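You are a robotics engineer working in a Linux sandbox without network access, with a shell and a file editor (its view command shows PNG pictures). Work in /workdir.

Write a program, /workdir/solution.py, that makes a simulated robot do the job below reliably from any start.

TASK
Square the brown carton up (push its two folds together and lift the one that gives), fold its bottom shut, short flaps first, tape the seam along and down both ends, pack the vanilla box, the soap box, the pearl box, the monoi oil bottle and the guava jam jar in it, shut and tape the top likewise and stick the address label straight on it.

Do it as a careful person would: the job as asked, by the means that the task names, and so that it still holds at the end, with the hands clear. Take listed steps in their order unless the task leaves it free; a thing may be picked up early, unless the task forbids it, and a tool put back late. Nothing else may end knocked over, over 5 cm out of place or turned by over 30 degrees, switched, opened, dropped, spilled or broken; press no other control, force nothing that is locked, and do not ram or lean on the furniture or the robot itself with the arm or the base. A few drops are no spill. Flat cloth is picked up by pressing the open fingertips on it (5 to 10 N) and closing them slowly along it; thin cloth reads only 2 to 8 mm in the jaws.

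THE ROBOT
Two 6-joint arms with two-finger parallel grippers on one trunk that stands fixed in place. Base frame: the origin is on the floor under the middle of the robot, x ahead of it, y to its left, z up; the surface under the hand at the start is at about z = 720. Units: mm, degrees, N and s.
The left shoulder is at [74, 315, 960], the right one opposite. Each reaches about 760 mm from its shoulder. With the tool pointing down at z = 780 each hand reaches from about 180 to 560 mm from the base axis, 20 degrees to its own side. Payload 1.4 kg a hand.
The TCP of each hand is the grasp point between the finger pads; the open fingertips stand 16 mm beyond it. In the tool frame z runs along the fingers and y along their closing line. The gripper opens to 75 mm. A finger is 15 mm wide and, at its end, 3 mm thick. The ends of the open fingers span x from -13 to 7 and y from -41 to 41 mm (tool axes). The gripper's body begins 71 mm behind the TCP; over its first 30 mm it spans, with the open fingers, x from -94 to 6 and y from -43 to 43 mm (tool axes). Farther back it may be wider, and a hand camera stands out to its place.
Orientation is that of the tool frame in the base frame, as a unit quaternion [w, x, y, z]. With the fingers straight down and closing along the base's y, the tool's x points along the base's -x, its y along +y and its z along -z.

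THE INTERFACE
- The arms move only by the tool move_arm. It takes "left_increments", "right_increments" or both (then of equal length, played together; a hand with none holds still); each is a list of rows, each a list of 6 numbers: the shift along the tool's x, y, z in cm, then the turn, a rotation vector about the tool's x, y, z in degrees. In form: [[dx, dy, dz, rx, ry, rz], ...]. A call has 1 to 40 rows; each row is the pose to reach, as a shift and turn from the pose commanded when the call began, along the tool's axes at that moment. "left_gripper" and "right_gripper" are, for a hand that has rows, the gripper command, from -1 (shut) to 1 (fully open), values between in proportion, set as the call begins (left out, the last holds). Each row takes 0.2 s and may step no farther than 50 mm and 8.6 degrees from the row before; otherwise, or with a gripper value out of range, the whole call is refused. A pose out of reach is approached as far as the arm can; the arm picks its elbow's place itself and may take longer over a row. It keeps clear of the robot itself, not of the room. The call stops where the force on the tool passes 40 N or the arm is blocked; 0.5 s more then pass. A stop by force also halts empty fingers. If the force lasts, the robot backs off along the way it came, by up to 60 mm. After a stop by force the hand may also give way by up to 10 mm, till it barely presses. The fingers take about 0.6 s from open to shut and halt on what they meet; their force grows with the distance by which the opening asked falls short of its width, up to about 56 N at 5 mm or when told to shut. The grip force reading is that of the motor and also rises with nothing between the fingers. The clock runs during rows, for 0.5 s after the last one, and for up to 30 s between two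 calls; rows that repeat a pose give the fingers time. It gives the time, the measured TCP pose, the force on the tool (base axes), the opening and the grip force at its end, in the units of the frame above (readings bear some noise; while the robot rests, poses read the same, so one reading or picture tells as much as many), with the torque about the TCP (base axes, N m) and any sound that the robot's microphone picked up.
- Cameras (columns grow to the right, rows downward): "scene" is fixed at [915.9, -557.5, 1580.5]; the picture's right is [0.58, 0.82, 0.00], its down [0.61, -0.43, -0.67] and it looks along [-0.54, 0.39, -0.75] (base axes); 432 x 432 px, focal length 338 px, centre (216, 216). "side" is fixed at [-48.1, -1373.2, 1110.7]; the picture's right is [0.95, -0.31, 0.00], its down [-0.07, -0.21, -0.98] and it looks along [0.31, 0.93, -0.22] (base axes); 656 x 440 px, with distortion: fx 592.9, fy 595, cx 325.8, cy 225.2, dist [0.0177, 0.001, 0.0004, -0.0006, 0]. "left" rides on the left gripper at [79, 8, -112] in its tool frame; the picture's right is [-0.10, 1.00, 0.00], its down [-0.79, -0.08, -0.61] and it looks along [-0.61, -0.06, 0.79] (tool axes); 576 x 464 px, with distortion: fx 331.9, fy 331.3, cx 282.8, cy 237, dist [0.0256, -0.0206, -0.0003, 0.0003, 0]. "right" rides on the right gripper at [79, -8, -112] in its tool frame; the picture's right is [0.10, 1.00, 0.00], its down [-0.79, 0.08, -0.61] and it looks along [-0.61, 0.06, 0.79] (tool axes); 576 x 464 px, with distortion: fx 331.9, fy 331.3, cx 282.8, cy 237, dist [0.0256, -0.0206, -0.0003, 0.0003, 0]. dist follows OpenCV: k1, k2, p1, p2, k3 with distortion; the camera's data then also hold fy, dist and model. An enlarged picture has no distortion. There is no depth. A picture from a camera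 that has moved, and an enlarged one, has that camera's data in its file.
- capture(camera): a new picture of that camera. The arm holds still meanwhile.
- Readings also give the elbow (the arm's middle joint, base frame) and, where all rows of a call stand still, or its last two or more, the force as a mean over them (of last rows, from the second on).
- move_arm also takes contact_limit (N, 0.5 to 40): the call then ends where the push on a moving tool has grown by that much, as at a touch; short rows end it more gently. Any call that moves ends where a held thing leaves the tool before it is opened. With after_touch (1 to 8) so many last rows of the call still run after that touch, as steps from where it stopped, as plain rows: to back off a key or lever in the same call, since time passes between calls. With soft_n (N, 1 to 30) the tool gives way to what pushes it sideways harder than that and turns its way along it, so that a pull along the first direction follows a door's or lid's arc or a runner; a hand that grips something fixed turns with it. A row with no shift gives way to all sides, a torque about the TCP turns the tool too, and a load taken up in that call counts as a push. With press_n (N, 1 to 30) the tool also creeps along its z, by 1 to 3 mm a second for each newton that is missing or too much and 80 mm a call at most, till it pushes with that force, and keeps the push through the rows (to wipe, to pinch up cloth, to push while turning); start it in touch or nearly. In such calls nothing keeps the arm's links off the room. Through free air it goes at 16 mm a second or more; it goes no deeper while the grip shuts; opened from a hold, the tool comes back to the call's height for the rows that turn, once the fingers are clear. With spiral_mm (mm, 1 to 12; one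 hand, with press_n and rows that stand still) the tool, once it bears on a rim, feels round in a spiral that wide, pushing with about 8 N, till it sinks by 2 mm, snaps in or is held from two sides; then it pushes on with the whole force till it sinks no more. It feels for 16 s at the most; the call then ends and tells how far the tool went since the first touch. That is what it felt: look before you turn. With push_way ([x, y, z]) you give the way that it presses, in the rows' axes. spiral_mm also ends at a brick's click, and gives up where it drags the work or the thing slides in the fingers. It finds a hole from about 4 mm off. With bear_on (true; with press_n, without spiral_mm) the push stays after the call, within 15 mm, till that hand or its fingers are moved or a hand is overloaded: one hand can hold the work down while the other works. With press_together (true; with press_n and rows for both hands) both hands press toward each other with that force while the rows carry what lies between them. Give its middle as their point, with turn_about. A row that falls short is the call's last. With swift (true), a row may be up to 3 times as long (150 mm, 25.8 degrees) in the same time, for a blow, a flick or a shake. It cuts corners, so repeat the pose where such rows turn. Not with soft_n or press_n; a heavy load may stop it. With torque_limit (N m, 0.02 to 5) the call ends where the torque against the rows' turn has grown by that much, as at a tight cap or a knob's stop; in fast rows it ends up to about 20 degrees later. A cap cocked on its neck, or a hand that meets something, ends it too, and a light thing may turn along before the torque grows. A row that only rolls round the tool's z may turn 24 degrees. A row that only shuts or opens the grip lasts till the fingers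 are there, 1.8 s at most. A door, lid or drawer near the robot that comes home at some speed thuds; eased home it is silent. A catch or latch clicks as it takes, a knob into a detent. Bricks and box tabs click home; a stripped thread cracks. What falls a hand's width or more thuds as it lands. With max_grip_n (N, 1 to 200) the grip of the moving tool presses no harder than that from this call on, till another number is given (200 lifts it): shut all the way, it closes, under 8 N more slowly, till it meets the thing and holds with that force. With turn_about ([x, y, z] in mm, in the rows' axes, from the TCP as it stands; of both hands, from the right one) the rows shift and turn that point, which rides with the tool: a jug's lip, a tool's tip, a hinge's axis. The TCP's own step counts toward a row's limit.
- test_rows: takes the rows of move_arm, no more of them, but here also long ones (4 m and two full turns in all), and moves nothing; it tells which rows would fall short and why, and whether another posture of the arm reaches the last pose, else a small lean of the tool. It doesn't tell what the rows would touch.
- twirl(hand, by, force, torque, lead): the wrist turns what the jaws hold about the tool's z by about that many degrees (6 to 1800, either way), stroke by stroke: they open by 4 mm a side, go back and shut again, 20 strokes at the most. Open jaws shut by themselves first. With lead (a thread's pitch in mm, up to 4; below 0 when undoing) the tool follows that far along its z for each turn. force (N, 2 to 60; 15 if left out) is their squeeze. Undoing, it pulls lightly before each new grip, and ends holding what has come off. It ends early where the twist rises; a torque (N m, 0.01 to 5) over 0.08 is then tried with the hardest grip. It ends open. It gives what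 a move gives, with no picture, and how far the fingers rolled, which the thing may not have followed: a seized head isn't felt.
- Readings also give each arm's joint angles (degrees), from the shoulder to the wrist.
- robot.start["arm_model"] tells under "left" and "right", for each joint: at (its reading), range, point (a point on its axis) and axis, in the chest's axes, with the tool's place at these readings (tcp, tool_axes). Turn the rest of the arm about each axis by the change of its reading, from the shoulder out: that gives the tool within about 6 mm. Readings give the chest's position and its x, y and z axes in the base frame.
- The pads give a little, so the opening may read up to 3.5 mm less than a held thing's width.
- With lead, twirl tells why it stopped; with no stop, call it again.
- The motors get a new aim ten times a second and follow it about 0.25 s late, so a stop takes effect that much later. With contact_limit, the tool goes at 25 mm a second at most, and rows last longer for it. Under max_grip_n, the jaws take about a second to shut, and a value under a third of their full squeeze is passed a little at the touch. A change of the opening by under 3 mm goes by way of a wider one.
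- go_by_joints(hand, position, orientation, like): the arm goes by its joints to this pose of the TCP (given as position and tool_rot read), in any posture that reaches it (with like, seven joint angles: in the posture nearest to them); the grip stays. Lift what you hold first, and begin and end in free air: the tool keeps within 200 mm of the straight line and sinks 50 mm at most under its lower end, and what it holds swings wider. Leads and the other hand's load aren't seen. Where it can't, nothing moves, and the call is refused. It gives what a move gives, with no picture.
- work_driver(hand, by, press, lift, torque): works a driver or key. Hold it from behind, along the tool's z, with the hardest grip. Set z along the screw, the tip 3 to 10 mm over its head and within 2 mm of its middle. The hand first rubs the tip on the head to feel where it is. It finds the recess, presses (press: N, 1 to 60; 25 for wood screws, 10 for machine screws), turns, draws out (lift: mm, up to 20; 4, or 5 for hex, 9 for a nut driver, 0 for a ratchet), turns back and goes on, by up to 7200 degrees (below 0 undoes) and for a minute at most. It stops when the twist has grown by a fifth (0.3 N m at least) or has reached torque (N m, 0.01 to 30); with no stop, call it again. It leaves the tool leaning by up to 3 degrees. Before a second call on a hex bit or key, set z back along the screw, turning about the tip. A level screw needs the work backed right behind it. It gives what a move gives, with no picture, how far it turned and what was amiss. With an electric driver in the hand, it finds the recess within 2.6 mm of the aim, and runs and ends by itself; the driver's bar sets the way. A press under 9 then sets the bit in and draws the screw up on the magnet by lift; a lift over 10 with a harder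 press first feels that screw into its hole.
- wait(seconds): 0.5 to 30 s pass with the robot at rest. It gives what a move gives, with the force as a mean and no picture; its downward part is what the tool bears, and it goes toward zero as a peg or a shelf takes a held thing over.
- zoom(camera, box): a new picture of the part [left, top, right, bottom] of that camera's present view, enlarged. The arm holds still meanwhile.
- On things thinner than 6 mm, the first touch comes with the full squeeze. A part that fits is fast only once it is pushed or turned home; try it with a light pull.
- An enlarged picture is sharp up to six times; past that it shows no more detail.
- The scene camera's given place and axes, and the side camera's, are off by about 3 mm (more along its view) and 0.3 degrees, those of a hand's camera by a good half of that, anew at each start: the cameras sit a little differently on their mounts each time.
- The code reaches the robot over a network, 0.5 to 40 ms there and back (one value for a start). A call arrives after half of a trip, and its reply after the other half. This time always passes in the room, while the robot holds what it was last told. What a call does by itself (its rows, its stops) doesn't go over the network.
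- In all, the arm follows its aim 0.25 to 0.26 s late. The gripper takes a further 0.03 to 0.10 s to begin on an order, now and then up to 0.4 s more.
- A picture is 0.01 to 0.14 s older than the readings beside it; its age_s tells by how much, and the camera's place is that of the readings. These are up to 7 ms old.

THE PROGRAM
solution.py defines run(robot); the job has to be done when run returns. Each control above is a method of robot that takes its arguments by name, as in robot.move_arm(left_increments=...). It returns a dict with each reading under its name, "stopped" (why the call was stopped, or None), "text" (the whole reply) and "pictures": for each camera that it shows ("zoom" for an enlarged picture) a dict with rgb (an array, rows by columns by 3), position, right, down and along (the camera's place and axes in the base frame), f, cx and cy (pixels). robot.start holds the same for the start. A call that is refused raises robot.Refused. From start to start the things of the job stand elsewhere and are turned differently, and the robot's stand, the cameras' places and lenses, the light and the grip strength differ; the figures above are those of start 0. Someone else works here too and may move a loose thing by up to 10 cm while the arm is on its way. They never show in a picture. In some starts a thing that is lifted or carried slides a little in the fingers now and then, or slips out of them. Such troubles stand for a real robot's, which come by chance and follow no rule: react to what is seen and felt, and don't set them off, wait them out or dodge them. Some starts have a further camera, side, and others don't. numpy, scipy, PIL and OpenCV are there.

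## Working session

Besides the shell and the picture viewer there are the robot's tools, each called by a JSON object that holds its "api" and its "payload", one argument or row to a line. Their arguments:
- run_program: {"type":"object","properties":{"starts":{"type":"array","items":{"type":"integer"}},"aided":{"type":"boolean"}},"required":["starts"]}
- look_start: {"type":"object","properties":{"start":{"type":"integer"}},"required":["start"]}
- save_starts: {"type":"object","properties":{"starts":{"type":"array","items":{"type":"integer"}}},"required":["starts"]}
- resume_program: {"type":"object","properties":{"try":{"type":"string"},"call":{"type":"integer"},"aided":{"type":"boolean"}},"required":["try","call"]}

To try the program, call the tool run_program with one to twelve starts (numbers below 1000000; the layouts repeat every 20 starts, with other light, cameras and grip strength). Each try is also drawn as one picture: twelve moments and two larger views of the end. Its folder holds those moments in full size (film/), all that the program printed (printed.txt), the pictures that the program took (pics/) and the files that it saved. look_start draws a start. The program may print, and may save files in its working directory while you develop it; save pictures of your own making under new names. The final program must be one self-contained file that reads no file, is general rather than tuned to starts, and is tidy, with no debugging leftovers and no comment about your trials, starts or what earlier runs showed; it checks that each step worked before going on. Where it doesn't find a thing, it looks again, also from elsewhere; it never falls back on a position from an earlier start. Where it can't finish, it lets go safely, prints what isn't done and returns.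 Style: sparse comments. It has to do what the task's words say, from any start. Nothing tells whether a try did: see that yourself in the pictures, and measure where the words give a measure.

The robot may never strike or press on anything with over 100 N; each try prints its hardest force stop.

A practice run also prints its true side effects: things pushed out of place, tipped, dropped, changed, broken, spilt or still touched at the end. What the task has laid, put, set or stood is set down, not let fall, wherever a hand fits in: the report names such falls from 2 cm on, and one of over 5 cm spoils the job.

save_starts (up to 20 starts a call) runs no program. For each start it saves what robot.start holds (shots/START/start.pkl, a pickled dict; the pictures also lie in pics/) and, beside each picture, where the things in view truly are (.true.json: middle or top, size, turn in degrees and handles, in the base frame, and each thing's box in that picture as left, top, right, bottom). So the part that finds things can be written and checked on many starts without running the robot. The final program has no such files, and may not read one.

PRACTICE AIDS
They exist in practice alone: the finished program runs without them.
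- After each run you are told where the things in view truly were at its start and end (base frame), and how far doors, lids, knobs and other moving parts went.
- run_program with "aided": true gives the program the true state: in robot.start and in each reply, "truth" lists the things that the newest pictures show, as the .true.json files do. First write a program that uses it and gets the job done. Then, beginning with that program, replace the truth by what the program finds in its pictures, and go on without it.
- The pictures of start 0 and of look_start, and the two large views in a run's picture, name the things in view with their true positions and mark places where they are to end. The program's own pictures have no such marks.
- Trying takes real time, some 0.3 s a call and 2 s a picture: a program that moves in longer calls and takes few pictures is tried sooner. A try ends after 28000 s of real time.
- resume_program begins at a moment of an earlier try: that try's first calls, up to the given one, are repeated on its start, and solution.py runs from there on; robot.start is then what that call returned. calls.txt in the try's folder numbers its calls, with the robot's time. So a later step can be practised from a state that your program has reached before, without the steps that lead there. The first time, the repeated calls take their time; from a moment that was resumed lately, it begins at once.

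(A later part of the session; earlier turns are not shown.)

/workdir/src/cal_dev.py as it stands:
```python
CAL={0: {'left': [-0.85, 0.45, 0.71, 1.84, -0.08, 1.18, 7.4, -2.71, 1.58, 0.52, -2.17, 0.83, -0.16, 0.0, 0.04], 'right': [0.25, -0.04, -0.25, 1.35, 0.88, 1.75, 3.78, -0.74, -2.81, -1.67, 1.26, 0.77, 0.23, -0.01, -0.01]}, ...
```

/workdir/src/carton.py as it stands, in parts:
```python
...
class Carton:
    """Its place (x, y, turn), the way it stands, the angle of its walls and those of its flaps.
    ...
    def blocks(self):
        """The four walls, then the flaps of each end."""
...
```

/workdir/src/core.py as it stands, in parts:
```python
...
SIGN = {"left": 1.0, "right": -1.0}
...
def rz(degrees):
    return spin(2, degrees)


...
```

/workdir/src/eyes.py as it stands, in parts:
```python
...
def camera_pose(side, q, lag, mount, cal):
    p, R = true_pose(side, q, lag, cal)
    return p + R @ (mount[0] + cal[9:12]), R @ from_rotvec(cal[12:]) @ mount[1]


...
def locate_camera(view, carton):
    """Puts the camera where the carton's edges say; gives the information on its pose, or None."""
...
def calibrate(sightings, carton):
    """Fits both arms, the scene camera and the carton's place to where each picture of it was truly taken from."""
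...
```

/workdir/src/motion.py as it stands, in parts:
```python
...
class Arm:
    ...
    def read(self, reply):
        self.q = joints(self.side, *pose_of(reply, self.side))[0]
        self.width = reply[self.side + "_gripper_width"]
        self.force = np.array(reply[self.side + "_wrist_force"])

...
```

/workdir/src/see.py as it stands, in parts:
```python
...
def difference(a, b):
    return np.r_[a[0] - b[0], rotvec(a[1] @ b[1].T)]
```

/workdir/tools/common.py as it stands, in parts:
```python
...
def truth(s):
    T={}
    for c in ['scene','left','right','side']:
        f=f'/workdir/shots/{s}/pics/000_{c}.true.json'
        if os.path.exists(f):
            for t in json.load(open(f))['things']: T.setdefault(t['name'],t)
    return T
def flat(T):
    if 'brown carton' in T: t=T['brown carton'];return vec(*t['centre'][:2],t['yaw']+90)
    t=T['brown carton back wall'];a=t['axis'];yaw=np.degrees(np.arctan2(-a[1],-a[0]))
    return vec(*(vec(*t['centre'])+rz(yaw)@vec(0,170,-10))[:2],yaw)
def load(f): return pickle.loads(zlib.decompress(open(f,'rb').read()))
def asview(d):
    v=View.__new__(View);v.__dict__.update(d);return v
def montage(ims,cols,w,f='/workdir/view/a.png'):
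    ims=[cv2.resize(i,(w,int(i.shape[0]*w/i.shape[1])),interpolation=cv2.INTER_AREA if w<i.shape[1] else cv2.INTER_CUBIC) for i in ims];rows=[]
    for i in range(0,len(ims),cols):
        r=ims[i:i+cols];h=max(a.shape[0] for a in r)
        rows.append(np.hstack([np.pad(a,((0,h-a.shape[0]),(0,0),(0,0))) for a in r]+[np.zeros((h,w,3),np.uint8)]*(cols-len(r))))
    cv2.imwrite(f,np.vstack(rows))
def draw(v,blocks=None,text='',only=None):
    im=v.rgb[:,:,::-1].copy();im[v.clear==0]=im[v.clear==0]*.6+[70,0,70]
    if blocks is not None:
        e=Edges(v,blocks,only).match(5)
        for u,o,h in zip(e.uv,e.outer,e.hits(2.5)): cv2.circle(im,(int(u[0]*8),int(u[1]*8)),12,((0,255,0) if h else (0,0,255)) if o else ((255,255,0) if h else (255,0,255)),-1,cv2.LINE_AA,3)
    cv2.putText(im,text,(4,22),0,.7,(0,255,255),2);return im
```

```bash
cd /workdir && cat src/see.py src/carton.py
```

```text
# Seeing

def band(x, low, high, soft):
    return np.clip(np.minimum(x - low, high - x) / soft + 0.5, 0, 1)


COLOURS = {  # hue, saturation, value
    "table": ((95, 195), (0.11, 0.7), (0.1, 0.85)),
    "card": ((19, 49), (0.25, 0.8), (0.1, 0.93)),
    "tape": ((12, 36), (0.58, 2), (0.15, 2)),
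    "blue": ((203, 238), (0.42, 2), (0.16, 2)),
    "pink": ((290, 372), (0.1, 0.65), (0.3, 2)),
    "yellow": ((38, 68), (0.35, 2), (0.3, 2)),
    "gold": ((26, 66), (0.3, 2), (0.15, 2)),
    "red": ((345, 378), (0.55, 2), (0.14, 2)),
    "white": ((-99, 999), (-1, 0.24), (0.6, 2)),
    "dark": ((-99, 999), (-1, 2), (-1, 0.2)),
}


class View:
    """A picture without distortion, with its camera's place and a mask of what the robot hides."""

    def __init__(self, picture, name):
        self.name = name
        self.rgb = np.ascontiguousarray(picture["rgb"][..., :3])
        self.f = vec(picture["f"], picture.get("fy", picture["f"]))
        self.c = vec(picture["cx"], picture["cy"]) - 0.5
        if picture.get("dist") is not None:
            K = np.array([[self.f[0], 0, self.c[0]], [0, self.f[1], self.c[1]], [0, 0, 1]])
            self.rgb = cv2.undistort(self.rgb, K, np.array(picture["dist"], float))
        self.p = np.array(picture["position"], float)
        self.R = Rotation.from_matrix(np.column_stack([picture[k] for k in ("right", "down", "along")])).as_matrix()
        self.size = vec(*self.rgb.shape[1::-1])
        self.clear = np.zeros(self.rgb.shape[:2], np.uint8)
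        self.clear[4:-4, 4:-4] = 1

    def project(self, points, pose=None):
        p, R = pose or (self.p, self.R)
        d = (points - p) @ R
        return d[..., :2] / np.maximum(d[..., 2:], 1) * self.f + self.c

    def ray(self, uv):
        return unit(np.concatenate([(uv - self.c) / self.f, np.ones_like(uv[..., :1])], -1) @ self.R.T)

    def on_level(self, uv, z):
        ray = self.ray(np.asarray(uv, float))
        return self.p + ray * (z - self.p[2]) / np.minimum(ray[..., 2:], -0.02)

    def scale(self, point):
        """Pixels to the millimetre."""
        return self.f[0] / max((point - self.p) @ self.R[:, 2], 1)

    def outline(self, points):
        return cv2.convexHull(np.int32(np.clip(self.project(points), -3000, 3000)))

    def hide(self, points, rim=0):
        if ((points - self.p) @ self.R[:, 2]).max() > 5:
            cv2.fillConvexPoly(self.clear, self.outline(points), 0)
            if rim:
                cv2.polylines(self.clear, [self.outline(points)], True, 0, 2 * rim)

    def hide_balls(self, balls):
        depth = (balls[:, :3] - self.p) @ self.R[:, 2]
        for uv, r, d in zip(self.project(balls[:, :3]), balls[:, 3] + 9, depth):
            if d > r and abs(uv).max() < 3000:
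                cv2.circle(self.clear, (int(uv[0]), int(uv[1])), int(1.1 * self.f[0] * r / d), 0, -1)

    def colour(self, name):
        return colour(cv2.GaussianBlur(self.rgb, (0, 0), 0.8), name)

    def at(self, image, points):
        uv = np.rint(self.project(points)).astype(int)
        return image[np.clip(uv[..., 1], 0, len(image) - 1), np.clip(uv[..., 0], 0, image.shape[1] - 1)]


def colour(rgb, name):
    h, s, v = np.moveaxis(cv2.cvtColor(np.float32(rgb) / 255, cv2.COLOR_RGB2HSV), -1, 0)
    hue, saturation, value = COLOURS[name]
    h = np.where(h + 360 < hue[1] + 10, h + 360, h) if hue[0] > 180 else h
    return band(h, *hue, 8) * band(s, *saturation, 0.08) * band(v, *value, 0.06)


def climb(score, centre, span, step, rounds=4):
    """The best place on a grid, then on finer grids about it. score takes rows of parameters."""
    centre, step = np.array(centre, float), np.array(step, float)
    counts = np.ceil(np.divide(span, step))
    for _ in range(rounds):
        grid = centre + np.array(list(itertools.product(*(np.arange(-n, n + 1) for n in counts)))) * step
        values = np.concatenate([score(grid[k:k + 2000]) for k in range(0, len(grid), 2000)])
        centre = grid[values > values.max() - 0.002].mean(0) if counts.max() <= 2 else grid[values.argmax()]
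        counts, step = np.minimum(counts, 2), step / 2
    return centre, values.max()


def stood(points, places):
    """Points of a thing, for rows of x, y and turn."""
    return np.einsum("nij,mj->nmi", rz(places[:, 2]), points) + (places * [1, 1, 0])[:, None]


def cast(blocks, origin, rays):
    """Distance along each ray to the first block, and the normal there."""
    centre, R, half = (np.array(part) for part in zip(*blocks))
    o = np.einsum("bi,bij->bj", origin - centre, R)
    d = np.einsum("ni,bij->nbj", rays, R) + 1e-9
    near, far = (-np.sign(d) * half - o) / d, (np.sign(d) * half - o) / d
    t = np.where((near.max(-1) < far.min(-1)) & (near.max(-1) > 0), near.max(-1), 1e5)
    rows, first = np.arange(len(rays)), t.argmin(1)
    face = near[rows, first].argmax(-1)
    return t[rows, first], R[first, :, face] * -np.sign(d[rows, first, face])[:, None]


class Edges:
    """Points on the edges of some blocks that a view shows, and where the picture has them."""

    def __init__(self, view, blocks, only=None, spacing=11):
        self.view = view
        index, local, along, outward = [], [], [], []
        for n, (centre, R, half) in enumerate(blocks):
            eye = (view.p - centre) @ R
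            for k, si, sj in itertools.product(range(3), (-1, 1), (-1, 1)) if only is None or n in only else ():
                i, j = (k + 1) % 3, (k + 2) % 3
                if half[k] > 10 and (si * eye[i] > half[i]) != (sj * eye[j] > half[j]):
                    points = np.zeros((int(2 * half[k] / spacing), 3))
                    points[:, i], points[:, j], points[:, k] = si * half[i], sj * half[j], np.linspace(6 - half[k], half[k] - 6, len(points))
                    local.append(points)
                    index += [n] * len(points)
                    along += [R[:, k]] * len(points)
                    outward += [si * R[:, i] + sj * R[:, j]] * len(points)
        self.index, self.local, along = np.array(index), np.vstack(local), np.array(along)
        points = self.points(blocks)
        distance = np.linalg.norm(points - view.p, axis=1)
        out = unit(np.cross(along, points - view.p))
        out *= np.sign((out * outward).sum(1))[:, None]
        rays = [unit(points + k * out - view.p) for k in (-5, 0.4, 5)]
        (t0, n0), (t1, _), (t2, n2) = (cast(blocks, view.p, r) for r in rays)
        outer = (t2 > 1e4) & (t1 > 1e4)
        crease = (t0 < 1e4) & (t2 < 1e4) & (((n0 * n2).sum(1) < 0.8) | (abs(((rays[2] * t2[:, None] - rays[0] * t0[:, None]) * n0).sum(1)) > 7))
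        uv = view.project(points)
        tangent = view.project(points + along) - uv
        normal = unit(np.column_stack([-tangent[:, 1], tangent[:, 0]]))
        normal *= np.sign(((view.project(points + out) - uv) * normal).sum(1))[:, None]
        keep = (t1 > distance - 4) & (outer | crease) & (view.at(view.clear, points) > 0) & ((points - view.p) @ view.R[:, 2] > 40)
        self.index, self.local, self.uv, self.normal, self.outer = (a[keep] for a in (self.index, self.local, uv, normal, outer))
        self.step = np.linalg.norm(tangent[keep], axis=1)

    def points(self, blocks):
        centre, R = stack([block[:2] for block in blocks])
        return centre[self.index] + np.einsum("nij,nj->ni", R[self.index], self.local)

    def match(self, reach):
        """Looks along each normal for the step from cardboard to something else, or between two faces."""
        self.weight = self.found = self.offset = np.zeros(len(self.uv))
        if not len(self.uv):
            return self
        s = np.arange(-int(reach) - 5, int(reach) + 6, dtype=float)
        line = self.uv[:, None] + s[:, None] * self.normal[:, None]
        beside = (self.normal[:, ::-1] * [1, -1] * self.step[:, None])[:, None]
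        rgb = np.mean([cv2.remap(self.view.rgb, np.float32(line + k * beside), None, cv2.INTER_LINEAR) for k in (-4, -2, 0, 2, 4)], 0)
        clear = cv2.remap(self.view.clear, np.float32(line), None, cv2.INTER_NEAREST)
        slope = np.linalg.norm(gaussian_filter1d(rgb, 0.9, axis=1, order=1), axis=2)[:, 4:-4]
        contrast = slope / (gaussian_filter1d(rgb.max(2), 2, axis=1)[:, 4:-4] + 25)
        card = colour(rgb, "card")
        inside, outside = (card[:, :-8] + card[:, 2:-6]) / 2, (card[:, 8:] + card[:, 6:-2]) / 2
        kind = np.where(self.outer[:, None], inside * (1 - 0.85 * outside), 0.5 * np.maximum(inside, outside) * (reach < 8))
        peak = (slope >= np.roll(slope, 1, 1)) & (slope > np.roll(slope, -1, 1))
        strength = (contrast ** 2 / (contrast ** 2 + 0.04 ** 2) * kind * peak * clear[:, :-8] * clear[:, 8:])[:, 1:-1]
        rows, k = np.arange(len(strength)), (strength * np.exp(-(s[5:-5] / reach) ** 2)).argmax(1)
        a, b, c = (slope[rows, k + i] for i in range(3))
        self.offset = s[k + 5] + np.clip(0.5 * (a - c) / (a - 2 * b + c - 1e-9), -0.5, 0.5)
        self.weight = strength[rows, k]
        self.found = (self.uv * self.normal).sum(1) + self.offset
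        return self

    def miss(self, blocks, pose=None):
        return (self.view.project(self.points(blocks), pose) * self.normal).sum(1) - self.found

    def hits(self, within):
        return (self.weight > 0.15) & (abs(self.offset) < within)


def solve(miss, weight, x, origin, spread, soft, rounds=3):
    """Robust least squares with a prior; gives the parameters and their information matrix."""
    x = np.array(x, float)
    for _ in range(rounds):
        r = miss(x)
        J = np.column_stack([(miss(x + 0.02 * e) - r) / 0.02 for e in np.eye(len(x))])
        w = weight / (soft ** 2 + r ** 2)
        H = J.T @ (w[:, None] * J)
        x -= np.linalg.solve(H + np.diag(spread ** -2.0), J.T @ (w * r) + (x - origin) / spread ** 2)
    return x, H


def nudged(pose, by):
    return pose[0] + by[:3], from_rotvec(by[3:]) @ pose[1]


def difference(a, b):
    return np.r_[a[0] - b[0], rotvec(a[1] @ b[1].T)]


# The carton

LENGTH, WIDTH, HEIGHT, FLAP, CARD = 240.0, 170.0, 111.0, 85.5, 3.5
HALF_A, HALF_B, LID = 121.7, 87.0, 57.5
LYING = np.array([[0, 0, 1], [1, 0, 0], [0, 1, 0]], float)


class Carton:
    """Its place (x, y, turn), the way it stands, the angle of its walls and those of its flaps.

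    Lying, the place is that of the wall on the table. Standing, the turn is that of the seam. The walls are
    numbered right, far, left, near; flaps[0] are at the upper (or far) end, flaps[1] at the other.
    """

    def __init__(self, place, stance="lying", walls=2.0):
        self.place, self.stance, self.walls = np.array(place, float), stance, walls
        self.flaps = np.zeros((2, 4))

    @property
    def yaw(self):
        return self.place[2]

    @property
    def centre(self):
        return vec(*self.place[:2], TABLE + {"lying": WIDTH / 2 + CARD, "legs": HEIGHT / 2 + FLAP, "upright": LID}[self.stance])

    def at(self, a=0.0, b=0.0, c=0.0):
        return self.centre + rz(self.yaw) @ vec(a, b, c)

    def moved(self, place=None, **changes):
        twin = Carton(self.place if place is None else place, self.stance, self.walls)
        twin.flaps = self.flaps.copy()
        twin.__dict__.update(changes)
        return twin

    def blocks(self):
        """The four walls, then the flaps of each end."""
        slant = rz(180 - self.walls) @ X * WIDTH
        ring = vec(-LENGTH / 2, -WIDTH / 2, 0) + np.array([0 * X, LENGTH * X, LENGTH * X + slant, slant])
        walls, flaps = [], ([], [])
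        for k in range(4):
            edge = ring[(k + 1) % 4] - ring[k]
            R = rz(heading(edge))
            middle, half, high = ring[k] + edge / 2 - R[:, 1] * CARD / 2, np.linalg.norm(edge) / 2, HEIGHT / 2 - CARD * (k % 2)
            walls.append((middle, R, vec(half, CARD / 2, high)))
            for end, up in enumerate((1, -1)):
                Rf = R @ rx(-up * self.flaps[end, k])
                flaps[end].append((middle + up * (high * Z + Rf[:, 2] * FLAP / 2), Rf, vec(half - CARD, CARD / 2, FLAP / 2)))
        R = rz(self.yaw) @ (LYING if self.stance == "lying" else np.eye(3))
        return [(self.centre + R @ c, R @ Rb, half) for c, Rb, half in walls + flaps[0] + flaps[1]]

    def bulk(self):
        """One block round all of it."""
        points = np.vstack([corners(block) for block in self.blocks()]) @ rz(self.yaw)
        return rz(self.yaw) @ (points.min(0) + points.max(0)) / 2, rz(self.yaw), np.ptp(points, axis=0) / 2


def rough_carton(views, carton, span):
    """The place at which the carton's panels best cover what has its colour."""
    blocks = carton.moved((0, 0, 0)).blocks()
    grid = np.array(list(itertools.product((-1, -0.35, 0.35, 1), (0,), (-1, 1))))
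    points = np.vstack([c + (grid * (half - 5)) @ R.T for c, R, half in blocks])
    maps = [cv2.GaussianBlur((1.4 * v.colour("card") - 0.4 - 0.6 * v.colour("table")) * v.clear, (0, 0), 1.5) for v in views]

    def score(places):
        moved = stood(points, places)
        away = ((places - carton.place) / np.multiply(span, 2)) ** 2
        return sum(v.at(m, moved).mean(1) for v, m in zip(views, maps)) - 0.1 * away.sum(1)

    return carton.moved(climb(score, carton.place, span, (14, 14, 6), 3)[0])


def fit_carton(views, carton, walls=False, reaches=(16, 9, 5, 3)):
    """Fits its place, and the angle of its walls if asked, to the edges; also gives the share of edges found, and their count."""
    x = origin = np.r_[carton.place, carton.walls][:3 + walls]
    only = range(8) if carton.stance == "legs" else None

    def shape(x):
        return carton.moved(x[:3], walls=x[3] if walls else carton.walls)

    for reach in reaches:
        blocks = shape(x).blocks()
        edges = [Edges(v, blocks, only).match(max(2.5, reach * v.scale(carton.centre))) for v in views]
        unit_mm = [1 / max(v.scale(carton.centre), 0.6) for v in views]

        def miss(x):
            blocks = shape(x).blocks()
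            return np.concatenate([e.miss(blocks) * mm for e, mm in zip(edges, unit_mm)])

        x, _ = solve(miss, np.concatenate([e.weight for e in edges]), x, origin, vec(20, 20, 8, 8)[:len(x)], max(reach / 3, 1.2))
    blocks = shape(x).blocks()
    edges = [Edges(v, blocks, only).match(5) for v in views]
    hits = np.concatenate([e.hits(max(2, 3.5 * e.view.scale(carton.centre)))[e.outer] for e in edges])
    return shape(x), hits.sum() / max(len(hits), 1), hits.sum()
```

```bash
cd /workdir && cat src/eyes.py src/dev.py src/exp.py src/cal_dev.py tools/common.py tools/t8.py tools/m.py
```

```text
# Cameras and calibration

HAND_SHAPES = (np.array([(7, 0, 16), (-13, 0, 16), (7, 3, 16), (-13, 3, 16), (7, 10, -20), (7, 0, -62), (7, 28, -62), (-60, 0, -35),
                         (-60, 14, -35), (-100, 0, -55), (-100, 28, -62)], float), corners((vec(-44, 0, -80), np.eye(3), vec(54, 46, 20))))
CAL_SPREAD = vec(0.5, 0.5, 0.5, 2.2, 0.9, 1.4, 12, 12, 12, 1.7, 1.7, 1.7, 0.2, 0.2, 0.2)


def camera_pose(side, q, lag, mount, cal):
    p, R = true_pose(side, q, lag, cal)
    return p + R @ (mount[0] + cal[9:12]), R @ from_rotvec(cal[12:]) @ mount[1]


class Looker(Mover):
    def __init__(self, robot):
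        super().__init__(robot)
        self.fixed = {name: View(robot.start["pictures"][name], name) for name in ("scene", "side") if name in robot.start["pictures"]}
        self.fix = {name: np.zeros(6) for name in self.fixed}
        self.mount = {}
        for side in SIGN:
            view, (p, R) = View(robot.start["pictures"][side], side), pose_of(robot.start, side)
            self.mount[side] = R.T @ (view.p - p), R.T @ view.R

    def masked(self, view):
        for side, arm in self.arm.items():
            if side == view.name:
                p, R = arm.pose
                for shape in (HAND_SHAPES[0] + arm.width / 2 * Y, (HAND_SHAPES[0] + arm.width / 2 * Y) * [1, -1, 1], HAND_SHAPES[1]):
                    view.hide(p + shape @ R.T, 9)
                view.hide_balls(placed(arm.held, p, R))
            else:
                view.hide_balls(arm.balls())
        return view

    def zoom(self, point, radius, name="scene"):
        """An enlarged picture of a fixed camera, about that point."""
        whole = self.fixed[name]
        half = np.clip(radius * whole.scale(point), whole.size[1] / 12, whole.size[1] / 2) * whole.size / whole.size[1]
        middle = np.clip(whole.project(point), half, whole.size - half)
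        box = [int(round(v)) for v in (*(middle - half), *(middle + half))]
        view = View(self.robot.zoom(camera=name, box=box)["pictures"]["zoom"], name)
        view.p, view.R = nudged((view.p, view.R), self.fix[name])
        return self.masked(view)

    def shoot(self, side):
        arm = self.arm[side]
        view, (p, R) = View(self.robot.capture(camera=side)["pictures"][side], side), forward(side, arm.q)[:2]
        view.state = arm.q, arm.lag, (R.T @ (view.p - p), R.T @ view.R)
        view.p, view.R = camera_pose(side, *view.state, arm.cal)
        return self.masked(view)

    def facing(self, side, point, R, distance):
        """The pose with these axes from which the hand's camera has the point just above the fingers."""
        offset, axes = self.mount[side]
        return point - R @ (offset + distance * unit(axes @ vec(0, -0.3, 1))), R

    def lookout(self, side, point, distance, turn=0, pitch=5):
        way = heading(point - base(side)) + turn

        def pose(extra, lean, far):
            return self.facing(side, point, down(way + extra, pitch + lean), distance + far)

        def score(*option):
            return self.room({side: [pose(*option)]}, 75, ())

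        return pose(*self.choose(score, (0, -20, 20, -40, 40, -65, 65), (0, -12, 12, 25, -25), (0, -40, 50, 100, 160), enough=45,
                                 cost=lambda extra, lean, far: 0.1 * abs(extra) + 0.2 * abs(lean) + 0.05 * abs(far)))

    def look(self, side, point, distance=300, turn=0, pitch=5):
        self.travel(side, self.lookout(side, point, distance, turn, pitch), 75)
        self.wait(0.5)
        return self.shoot(side)


def locate_camera(view, carton):
    """Puts the camera where the carton's edges say; gives the information on its pose, or None."""
    blocks, pose, x = carton.blocks(), (view.p, view.R), np.zeros(6)
    hand = view.name in SIGN
    for reach in (60, 40, 24, 14, 8, 4, 3, 3) if hand else (12, 6, 4, 3, 3):
        edges = Edges(view, blocks, spacing=8).match(reach)
        if len(edges.uv) < 40:
            return None
        x, H = solve(lambda x: edges.miss(blocks, nudged(pose, x)), edges.weight, x, np.zeros(6),
                     vec(9, 9, 9, 3, 3, 3) / (1 if hand else 3), max(reach / 3, 1.0))
        view.p, view.R = nudged(pose, x)
    return H if edges.hits(1.5)[edges.outer].mean() > 0.5 else None


def calibrate(sightings, carton):
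    """Fits both arms, the scene camera and the carton's place to where each picture of it was truly taken from."""
    noise = np.diag(vec(0.9, 0.9, 0.9, 0.17, 0.17, 0.17) ** 2)
    whiten = [np.linalg.cholesky(np.linalg.inv(np.linalg.inv(H + 1e-6 * np.eye(6)) + noise * (view.name in SIGN))).T
              for view, _, H in sightings]
    spread = np.r_[CAL_SPREAD, CAL_SPREAD, 3.5, 3.5, 3.5, 0.3, 0.3, 0.3, 30, 30, 5]
    rest = {side: joints(side, vec(350, 270 * s, 800), down())[0] for side, s in SIGN.items()}

    def miss(x):
        cal, turn, out = {"left": x[:15], "right": x[15:30]}, rz(x[38]), []
        for (view, given, _), W in zip(sightings, whiten):
            model = camera_pose(view.name, *view.state, cal[view.name]) if view.name in SIGN else nudged(given, x[30:36])
            seen = carton.centre + vec(*x[36:38], 0) + turn @ (view.p - carton.centre), turn @ view.R
            out.append(W @ difference(model, seen))
        return np.concatenate(out + [(true_pose(side, q, 0, cal[side])[0] - forward(side, q)[0]) / 2.5 for side, q in rest.items()])

    x = np.zeros(39)
    for soft in (30, 8, 3):
        x, _ = solve(miss, np.full(len(miss(x)), soft ** 2), x, np.zeros(39), spread, soft, 2)
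    return {"left": x[:15], "right": x[15:30]}, x[30:36], carton.moved(carton.place + x[36:])


import time, pickle, sys, zlib
np.set_printoptions(precision=1, suppress=True, linewidth=220)
LOG = open('log.txt', 'w')
def log(*a): print(*a, file=LOG, flush=True)
STD = ('position','tool_rot','wrist_force','moment','gripper_width','finger_force','joint angles','elbow','chest','clock','allow a turn','mean force','stops so far')
TRUTH = {}
NOW = {'clock': 0, 'n': 0, 'truth': []}
class Counted:
    def __init__(self, robot): self.r = robot; self.see(robot.start)
    def see(self, r):
        NOW['clock'] = r.get('clock', NOW['clock'])
        if 'truth' in r: NOW['truth'] = r['truth']
        for t in r.get('truth', []): TRUTH[t['name']] = dict(t, n=NOW['n'])
    def __getattr__(self, k):
        a = getattr(self.r, k)
        if k in ('start', 'Refused'): return a
        def f(*x, **kw):
            NOW['n'] += 1
            r = a(*x, **kw); self.see(r)
            e = [l for l in r['text'].split('\n') if l and not any(k in l.split(':')[0] for k in STD)]
            if e and k not in ('zoom', 'capture'): log('  !', r['clock'], [x[:200] for x in e])
            return r
        return f
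def keep(name, obj):
    open(name + '.pkz', 'wb').write(zlib.compress(pickle.dumps(obj), 1))
def plain(v): return dict(v.__dict__)
def run(robot):
    g=Looker(Counted(robot));t0=time.process_time()
    v=g.masked(View(robot.start['pictures']['scene'],'scene'))
    c=rough_carton([v],Carton((440,70,0)),(180,220,36));log('rough',c.place)
    g.blocks['carton']=[c.bulk()]
    g.blocks['about']=[(vec(500,0,760),np.eye(3),vec(400,700,42)),(c.at(260,-85,0),np.eye(3),vec(70,220,220))]
    g.home()
    z=g.zoom(c.at(0,-85,-80),300);c,q,n=fit_carton([z],rough_carton([z],c,(30,30,12)));log('fit',c.place,q,n)
    views=[z,g.zoom(c.at(0,300,-80),300),g.zoom(c.at(20,-500,-80),260)]
    for s in SIGN:
        for d,turn,pitch in[(340,0,5),(300,40,-12),(300,-40,10),(440,-25,-15),(420,25,20)]:
            views.append(g.look(s,c.at(0,-85,-80),d,turn,pitch));log(s,g.arm[s].pose[0],NOW['clock'])
        if s=='left': views+=[g.look(s,c.at(0,300,-80),400,0,-10),g.look(s,c.at(120,280,-60),330,25,0)]
        else: views+=[g.look(s,c.at(50,-390,-60),330,0,-10),g.look(s,c.at(20,-590,-80),330,0,-10)]
        g.home(s)
    keep('survey',([plain(v) for v in views],TRUTH,c.place));log('cpu',time.process_time()-t0)
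CAL={0: {'left': [-0.85, 0.45, 0.71, 1.84, -0.08, 1.18, 7.4, -2.71, 1.58, 0.52, -2.17, 0.83, -0.16, 0.0, 0.04], 'right': [0.25, -0.04, -0.25, 1.35, 0.88, 1.75, 3.78, -0.74, -2.81, -1.67, 1.26, 0.77, 0.23, -0.01, -0.01]}, 1: {'left': [-0.2, 0.12, 0.22, -0.71, 0.6, -1.04, -2.35, -1.44, 0.48, -0.24, 0.17, -1.12, -0.02, 0.0, -0.0], 'right': [-0.58, -0.15, 0.07, -2.87, -1.35, -1.08, -12.51, 0.12, 1.02, -0.51, 1.11, 2.65, 0.14, 0.05, -0.03]}, 5: {'left': [-0.6, 0.2, -0.16, 2.95, 0.51, 1.44, 8.82, -4.67, -2.12, -0.32, -0.68, 0.68, -0.12, -0.14, 0.01], 'right': [-0.05, -0.32, 0.49, 0.06, -0.7, -1.48, 3.77, -2.23, -1.13, 0.58, 0.62, 1.28, 0.14, -0.2, -0.03]}}
import pickle,json,glob,sys,os,zlib,time
for _f in 'core body motion see carton eyes things job'.split():
    if os.path.exists(f'/workdir/src/{_f}.py'): exec(compile(open(f'/workdir/src/{_f}.py').read(),_f+'.py','exec'))
np.set_printoptions(precision=1,suppress=True,linewidth=200)
def start(s): return pickle.load(open(f'/workdir/shots/{s}/start.pkl','rb'))
def truth(s):
    T={}
    for c in ['scene','left','right','side']:
        f=f'/workdir/shots/{s}/pics/000_{c}.true.json'
        if os.path.exists(f):
            for t in json.load(open(f))['things']: T.setdefault(t['name'],t)
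    return T
def flat(T):
    if 'brown carton' in T: t=T['brown carton'];return vec(*t['centre'][:2],t['yaw']+90)
    t=T['brown carton back wall'];a=t['axis'];yaw=np.degrees(np.arctan2(-a[1],-a[0]))
    return vec(*(vec(*t['centre'])+rz(yaw)@vec(0,170,-10))[:2],yaw)
def load(f): return pickle.loads(zlib.decompress(open(f,'rb').read()))
def asview(d):
    v=View.__new__(View);v.__dict__.update(d);return v
def montage(ims,cols,w,f='/workdir/view/a.png'):
    ims=[cv2.resize(i,(w,int(i.shape[0]*w/i.shape[1])),interpolation=cv2.INTER_AREA if w<i.shape[1] else cv2.INTER_CUBIC) for i in ims];rows=[]
    for i in range(0,len(ims),cols):
        r=ims[i:i+cols];h=max(a.shape[0] for a in r)
        rows.append(np.hstack([np.pad(a,((0,h-a.shape[0]),(0,0),(0,0))) for a in r]+[np.zeros((h,w,3),np.uint8)]*(cols-len(r))))
    cv2.imwrite(f,np.vstack(rows))
def draw(v,blocks=None,text='',only=None):
    im=v.rgb[:,:,::-1].copy();im[v.clear==0]=im[v.clear==0]*.6+[70,0,70]
    if blocks is not None:
        e=Edges(v,blocks,only).match(5)
        for u,o,h in zip(e.uv,e.outer,e.hits(2.5)): cv2.circle(im,(int(u[0]*8),int(u[1]*8)),12,((0,255,0) if h else (0,0,255)) if o else ((255,255,0) if h else (255,0,255)),-1,cv2.LINE_AA,3)
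    cv2.putText(im,text,(4,22),0,.7,(0,255,255),2);return im
exec(open('tools/common.py').read())
class Fake:
    def __init__(s,n): s.start=start(n)
ims=[]
for n in range(20):
    g=Looker(Fake(n));t=time.time();v=g.masked(View(g.robot.start['pictures']['scene'],'scene'))
    c=rough_carton([v],Carton((440,70,0)),(180,220,36));c2,q,k=fit_carton([v],c)
    print(n,c.place-flat(truth(n)),c2.place-flat(truth(n)),'%.2f'%q,k,'%.1fs'%(time.time()-t));ims.append(draw(v,c2.blocks(),str(n)))
montage([ims[i] for i in(0,3,7,10,13,19)],3,432)
#!/usr/bin/env python3
"""montage: m.py RUN(or 'last') pattern cols width [slice]"""
import sys,glob,cv2,numpy as np,os
run=sys.argv[1]
run=sorted(glob.glob('/workdir/runs/*'))[-1] if run=='last' else sorted(glob.glob(f'/workdir/runs/{run}*'))[-1]
fs=[]
for pat in sys.argv[2].split(','): fs+=sorted(glob.glob(f'{run}/{pat}'))
fs=[f for f in fs if f.endswith(('.png','.jpg'))]
cols=int(sys.argv[3]);w=int(sys.argv[4])
if len(sys.argv)>5: fs=eval('fs['+sys.argv[5]+']') if ':' in sys.argv[5] else [fs[i] for i in eval('['+sys.argv[5]+']')]
ims=[]
if not fs: cv2.imwrite("/workdir/view/a.png",np.zeros((8,8,3),np.uint8));sys.exit("no pictures")
for f in fs:
    im=cv2.imread(f);h=int(im.shape[0]*w/im.shape[1])
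    im=cv2.resize(im,(w,h),interpolation=cv2.INTER_AREA if w<im.shape[1] else cv2.INTER_CUBIC)
    cv2.putText(im,os.path.basename(f)[:-4],(3,14),0,0.45,(0,255,255),1);ims.append(im)
rows=[]
for i in range(0,len(ims),cols):
    r=ims[i:i+cols];h=max(a.shape[0] for a in r)
    r=[np.pad(a,((0,h-a.shape[0]),(0,0),(0,0))) for a in r]+[np.zeros((h,w,3),np.uint8)]*(cols-len(r))
    rows.append(np.hstack(r))
cv2.imwrite('/workdir/view/a.png',np.vstack(rows));print(run,len(fs),np.vstack(rows).shape)
```

```bash
cd /workdir && cat > tools/t9.py <<'EOF'
exec(open('tools/common.py').read());exec(open('src/cal_dev.py').read())
f=sorted(glob.glob(f'runs/{sys.argv[1]}*/survey.pkz'))[-1];n=int(f.split('start')[1].split('/')[0])
V,T,place=load(f);V=[asview(d) for d in V];c=Carton(place);t=time.time()
S=[];ims=[]
for i in [0]+list(range(3,8))+list(range(10,15)):
    v=V[i];given=(v.p,v.R);H=locate_camera(v,c)
    print(i,v.name,H is not None,difference((v.p,v.R),given),None if H is None else np.sqrt(np.diag(np.linalg.inv(H))).round(2))
    if H is not None:S.append((v,given,H))
    ims.append(draw(v,c.blocks(),str(i)))
print(time.time()-t)
cal,fix,c2=calibrate(S,c);print(time.time()-t)
np.set_printoptions(precision=2)
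for s in SIGN:
    print(s,cal[s]);
    if n in CAL:print('   ',np.array(CAL[n][s]))
print(fix,c2.place,flat(truth(n%20)))
for v,given,H in S:
    if v.name in SIGN:
        m=camera_pose(v.name,*v.state,cal[v.name]);turn=rz(c2.yaw-c.yaw)
        print(v.name,difference(m,(c2.centre+turn@(v.p-c.centre),turn@v.R)))
montage(ims,4,400)
EOF
python3 tools/t9.py 043
```

```text
0 scene True [-2.1 -8.2  1.7  0.3 -0.1 -0.2] [1.9 2.4 3.4 0.1 0.1 0.1]
3 left True [ 1.   0.4 -1.3  1.8  2.2  1.7] [0.9 0.6 0.7 0.1 0.2 0.1]
4 left True [ 2.1 -2.  -3.3  2.3  1.6  2. ] [1.6 0.8 0.7 0.1 0.2 0.1]
5 left True [-1.6  3.2 -1.8  2.2  2.1  1.8] [2.  0.5 0.4 0.1 0.3 0.1]
6 left True [-0.2 -0.5 -0.7  2.1  2.1  2. ] [1.6 0.8 0.8 0.1 0.2 0.1]
7 left True [ 0.1 -0.3 -4.3  2.1  1.4  1.8] [0.7 1.  0.9 0.1 0.1 0.1]
10 right True [-4.  -1.5 -0.5 -1.3  0.3 -1.9] [1.2 0.9 0.6 0.1 0.2 0.1]
11 right True [-5.4 -4.7 -0.3 -1.2  0.1 -1.9] [2.5 1.2 0.4 0.1 0.4 0.1]
12 right True [-1.5 -2.4 -2.4 -1.3  0.1 -2.1] [1.4 0.7 0.6 0.1 0.2 0.1]
13 right True [-3.6 -2.7 -2.2 -1.2 -0.1 -2. ] [1.1 1.1 0.7 0.1 0.1 0.1]
14 right True [-6.4 -3.9  0.  -0.7  1.2 -1.9] [1.4 0.9 1.1 0.1 0.2 0.1]
3.835033893585205
5.35564923286438
left [-0.23  0.1   0.08  2.74  0.27  1.66 11.1  -0.3  -4.26  1.54  0.01  0.67 -0.04 -0.02 -0.02]
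    [-0.85  0.45  0.71  1.84 -0.08  1.18  7.4  -2.71  1.58  0.52 -2.17  0.83 -0.16  0.    0.04]
right [-0.03  0.11 -0.07  1.06  0.93  1.69  2.82  1.4  -1.91 -0.35 -0.4   0.47  0.09 -0.15  0.04]
    [ 0.25 -0.04 -0.25  1.35  0.88  1.75  3.78 -0.74 -2.81 -1.67  1.26  0.77  0.23 -0.01 -0.01]
[ 2.84 -1.84  2.06  0.29 -0.15 -0.09] [405.66  35.59  -0.22] [405.  35.   0.]
left [-1.75 -0.29 -0.64  0.12 -0.07  0.15]
left [-0.02  0.42  0.31 -0.15  0.03 -0.16]
left [ 0.85 -0.53 -0.37 -0.02  0.12  0.  ]
left [-0.3   0.38  0.03 -0.01 -0.09 -0.1 ]
left [ 1.59 -0.18  1.13  0.03  0.06  0.03]
right [-0.26 -1.08  0.01  0.05 -0.05  0.  ]
right [-0.08  0.14  0.5  -0.02  0.09  0.03]
right [-0.18  0.02 -0.05  0.08 -0.01  0.14]
right [1.14 0.58 0.38 0.01 0.2  0.05]
right [-0.22  0.41 -0.4  -0.1  -0.12 -0.17]
```

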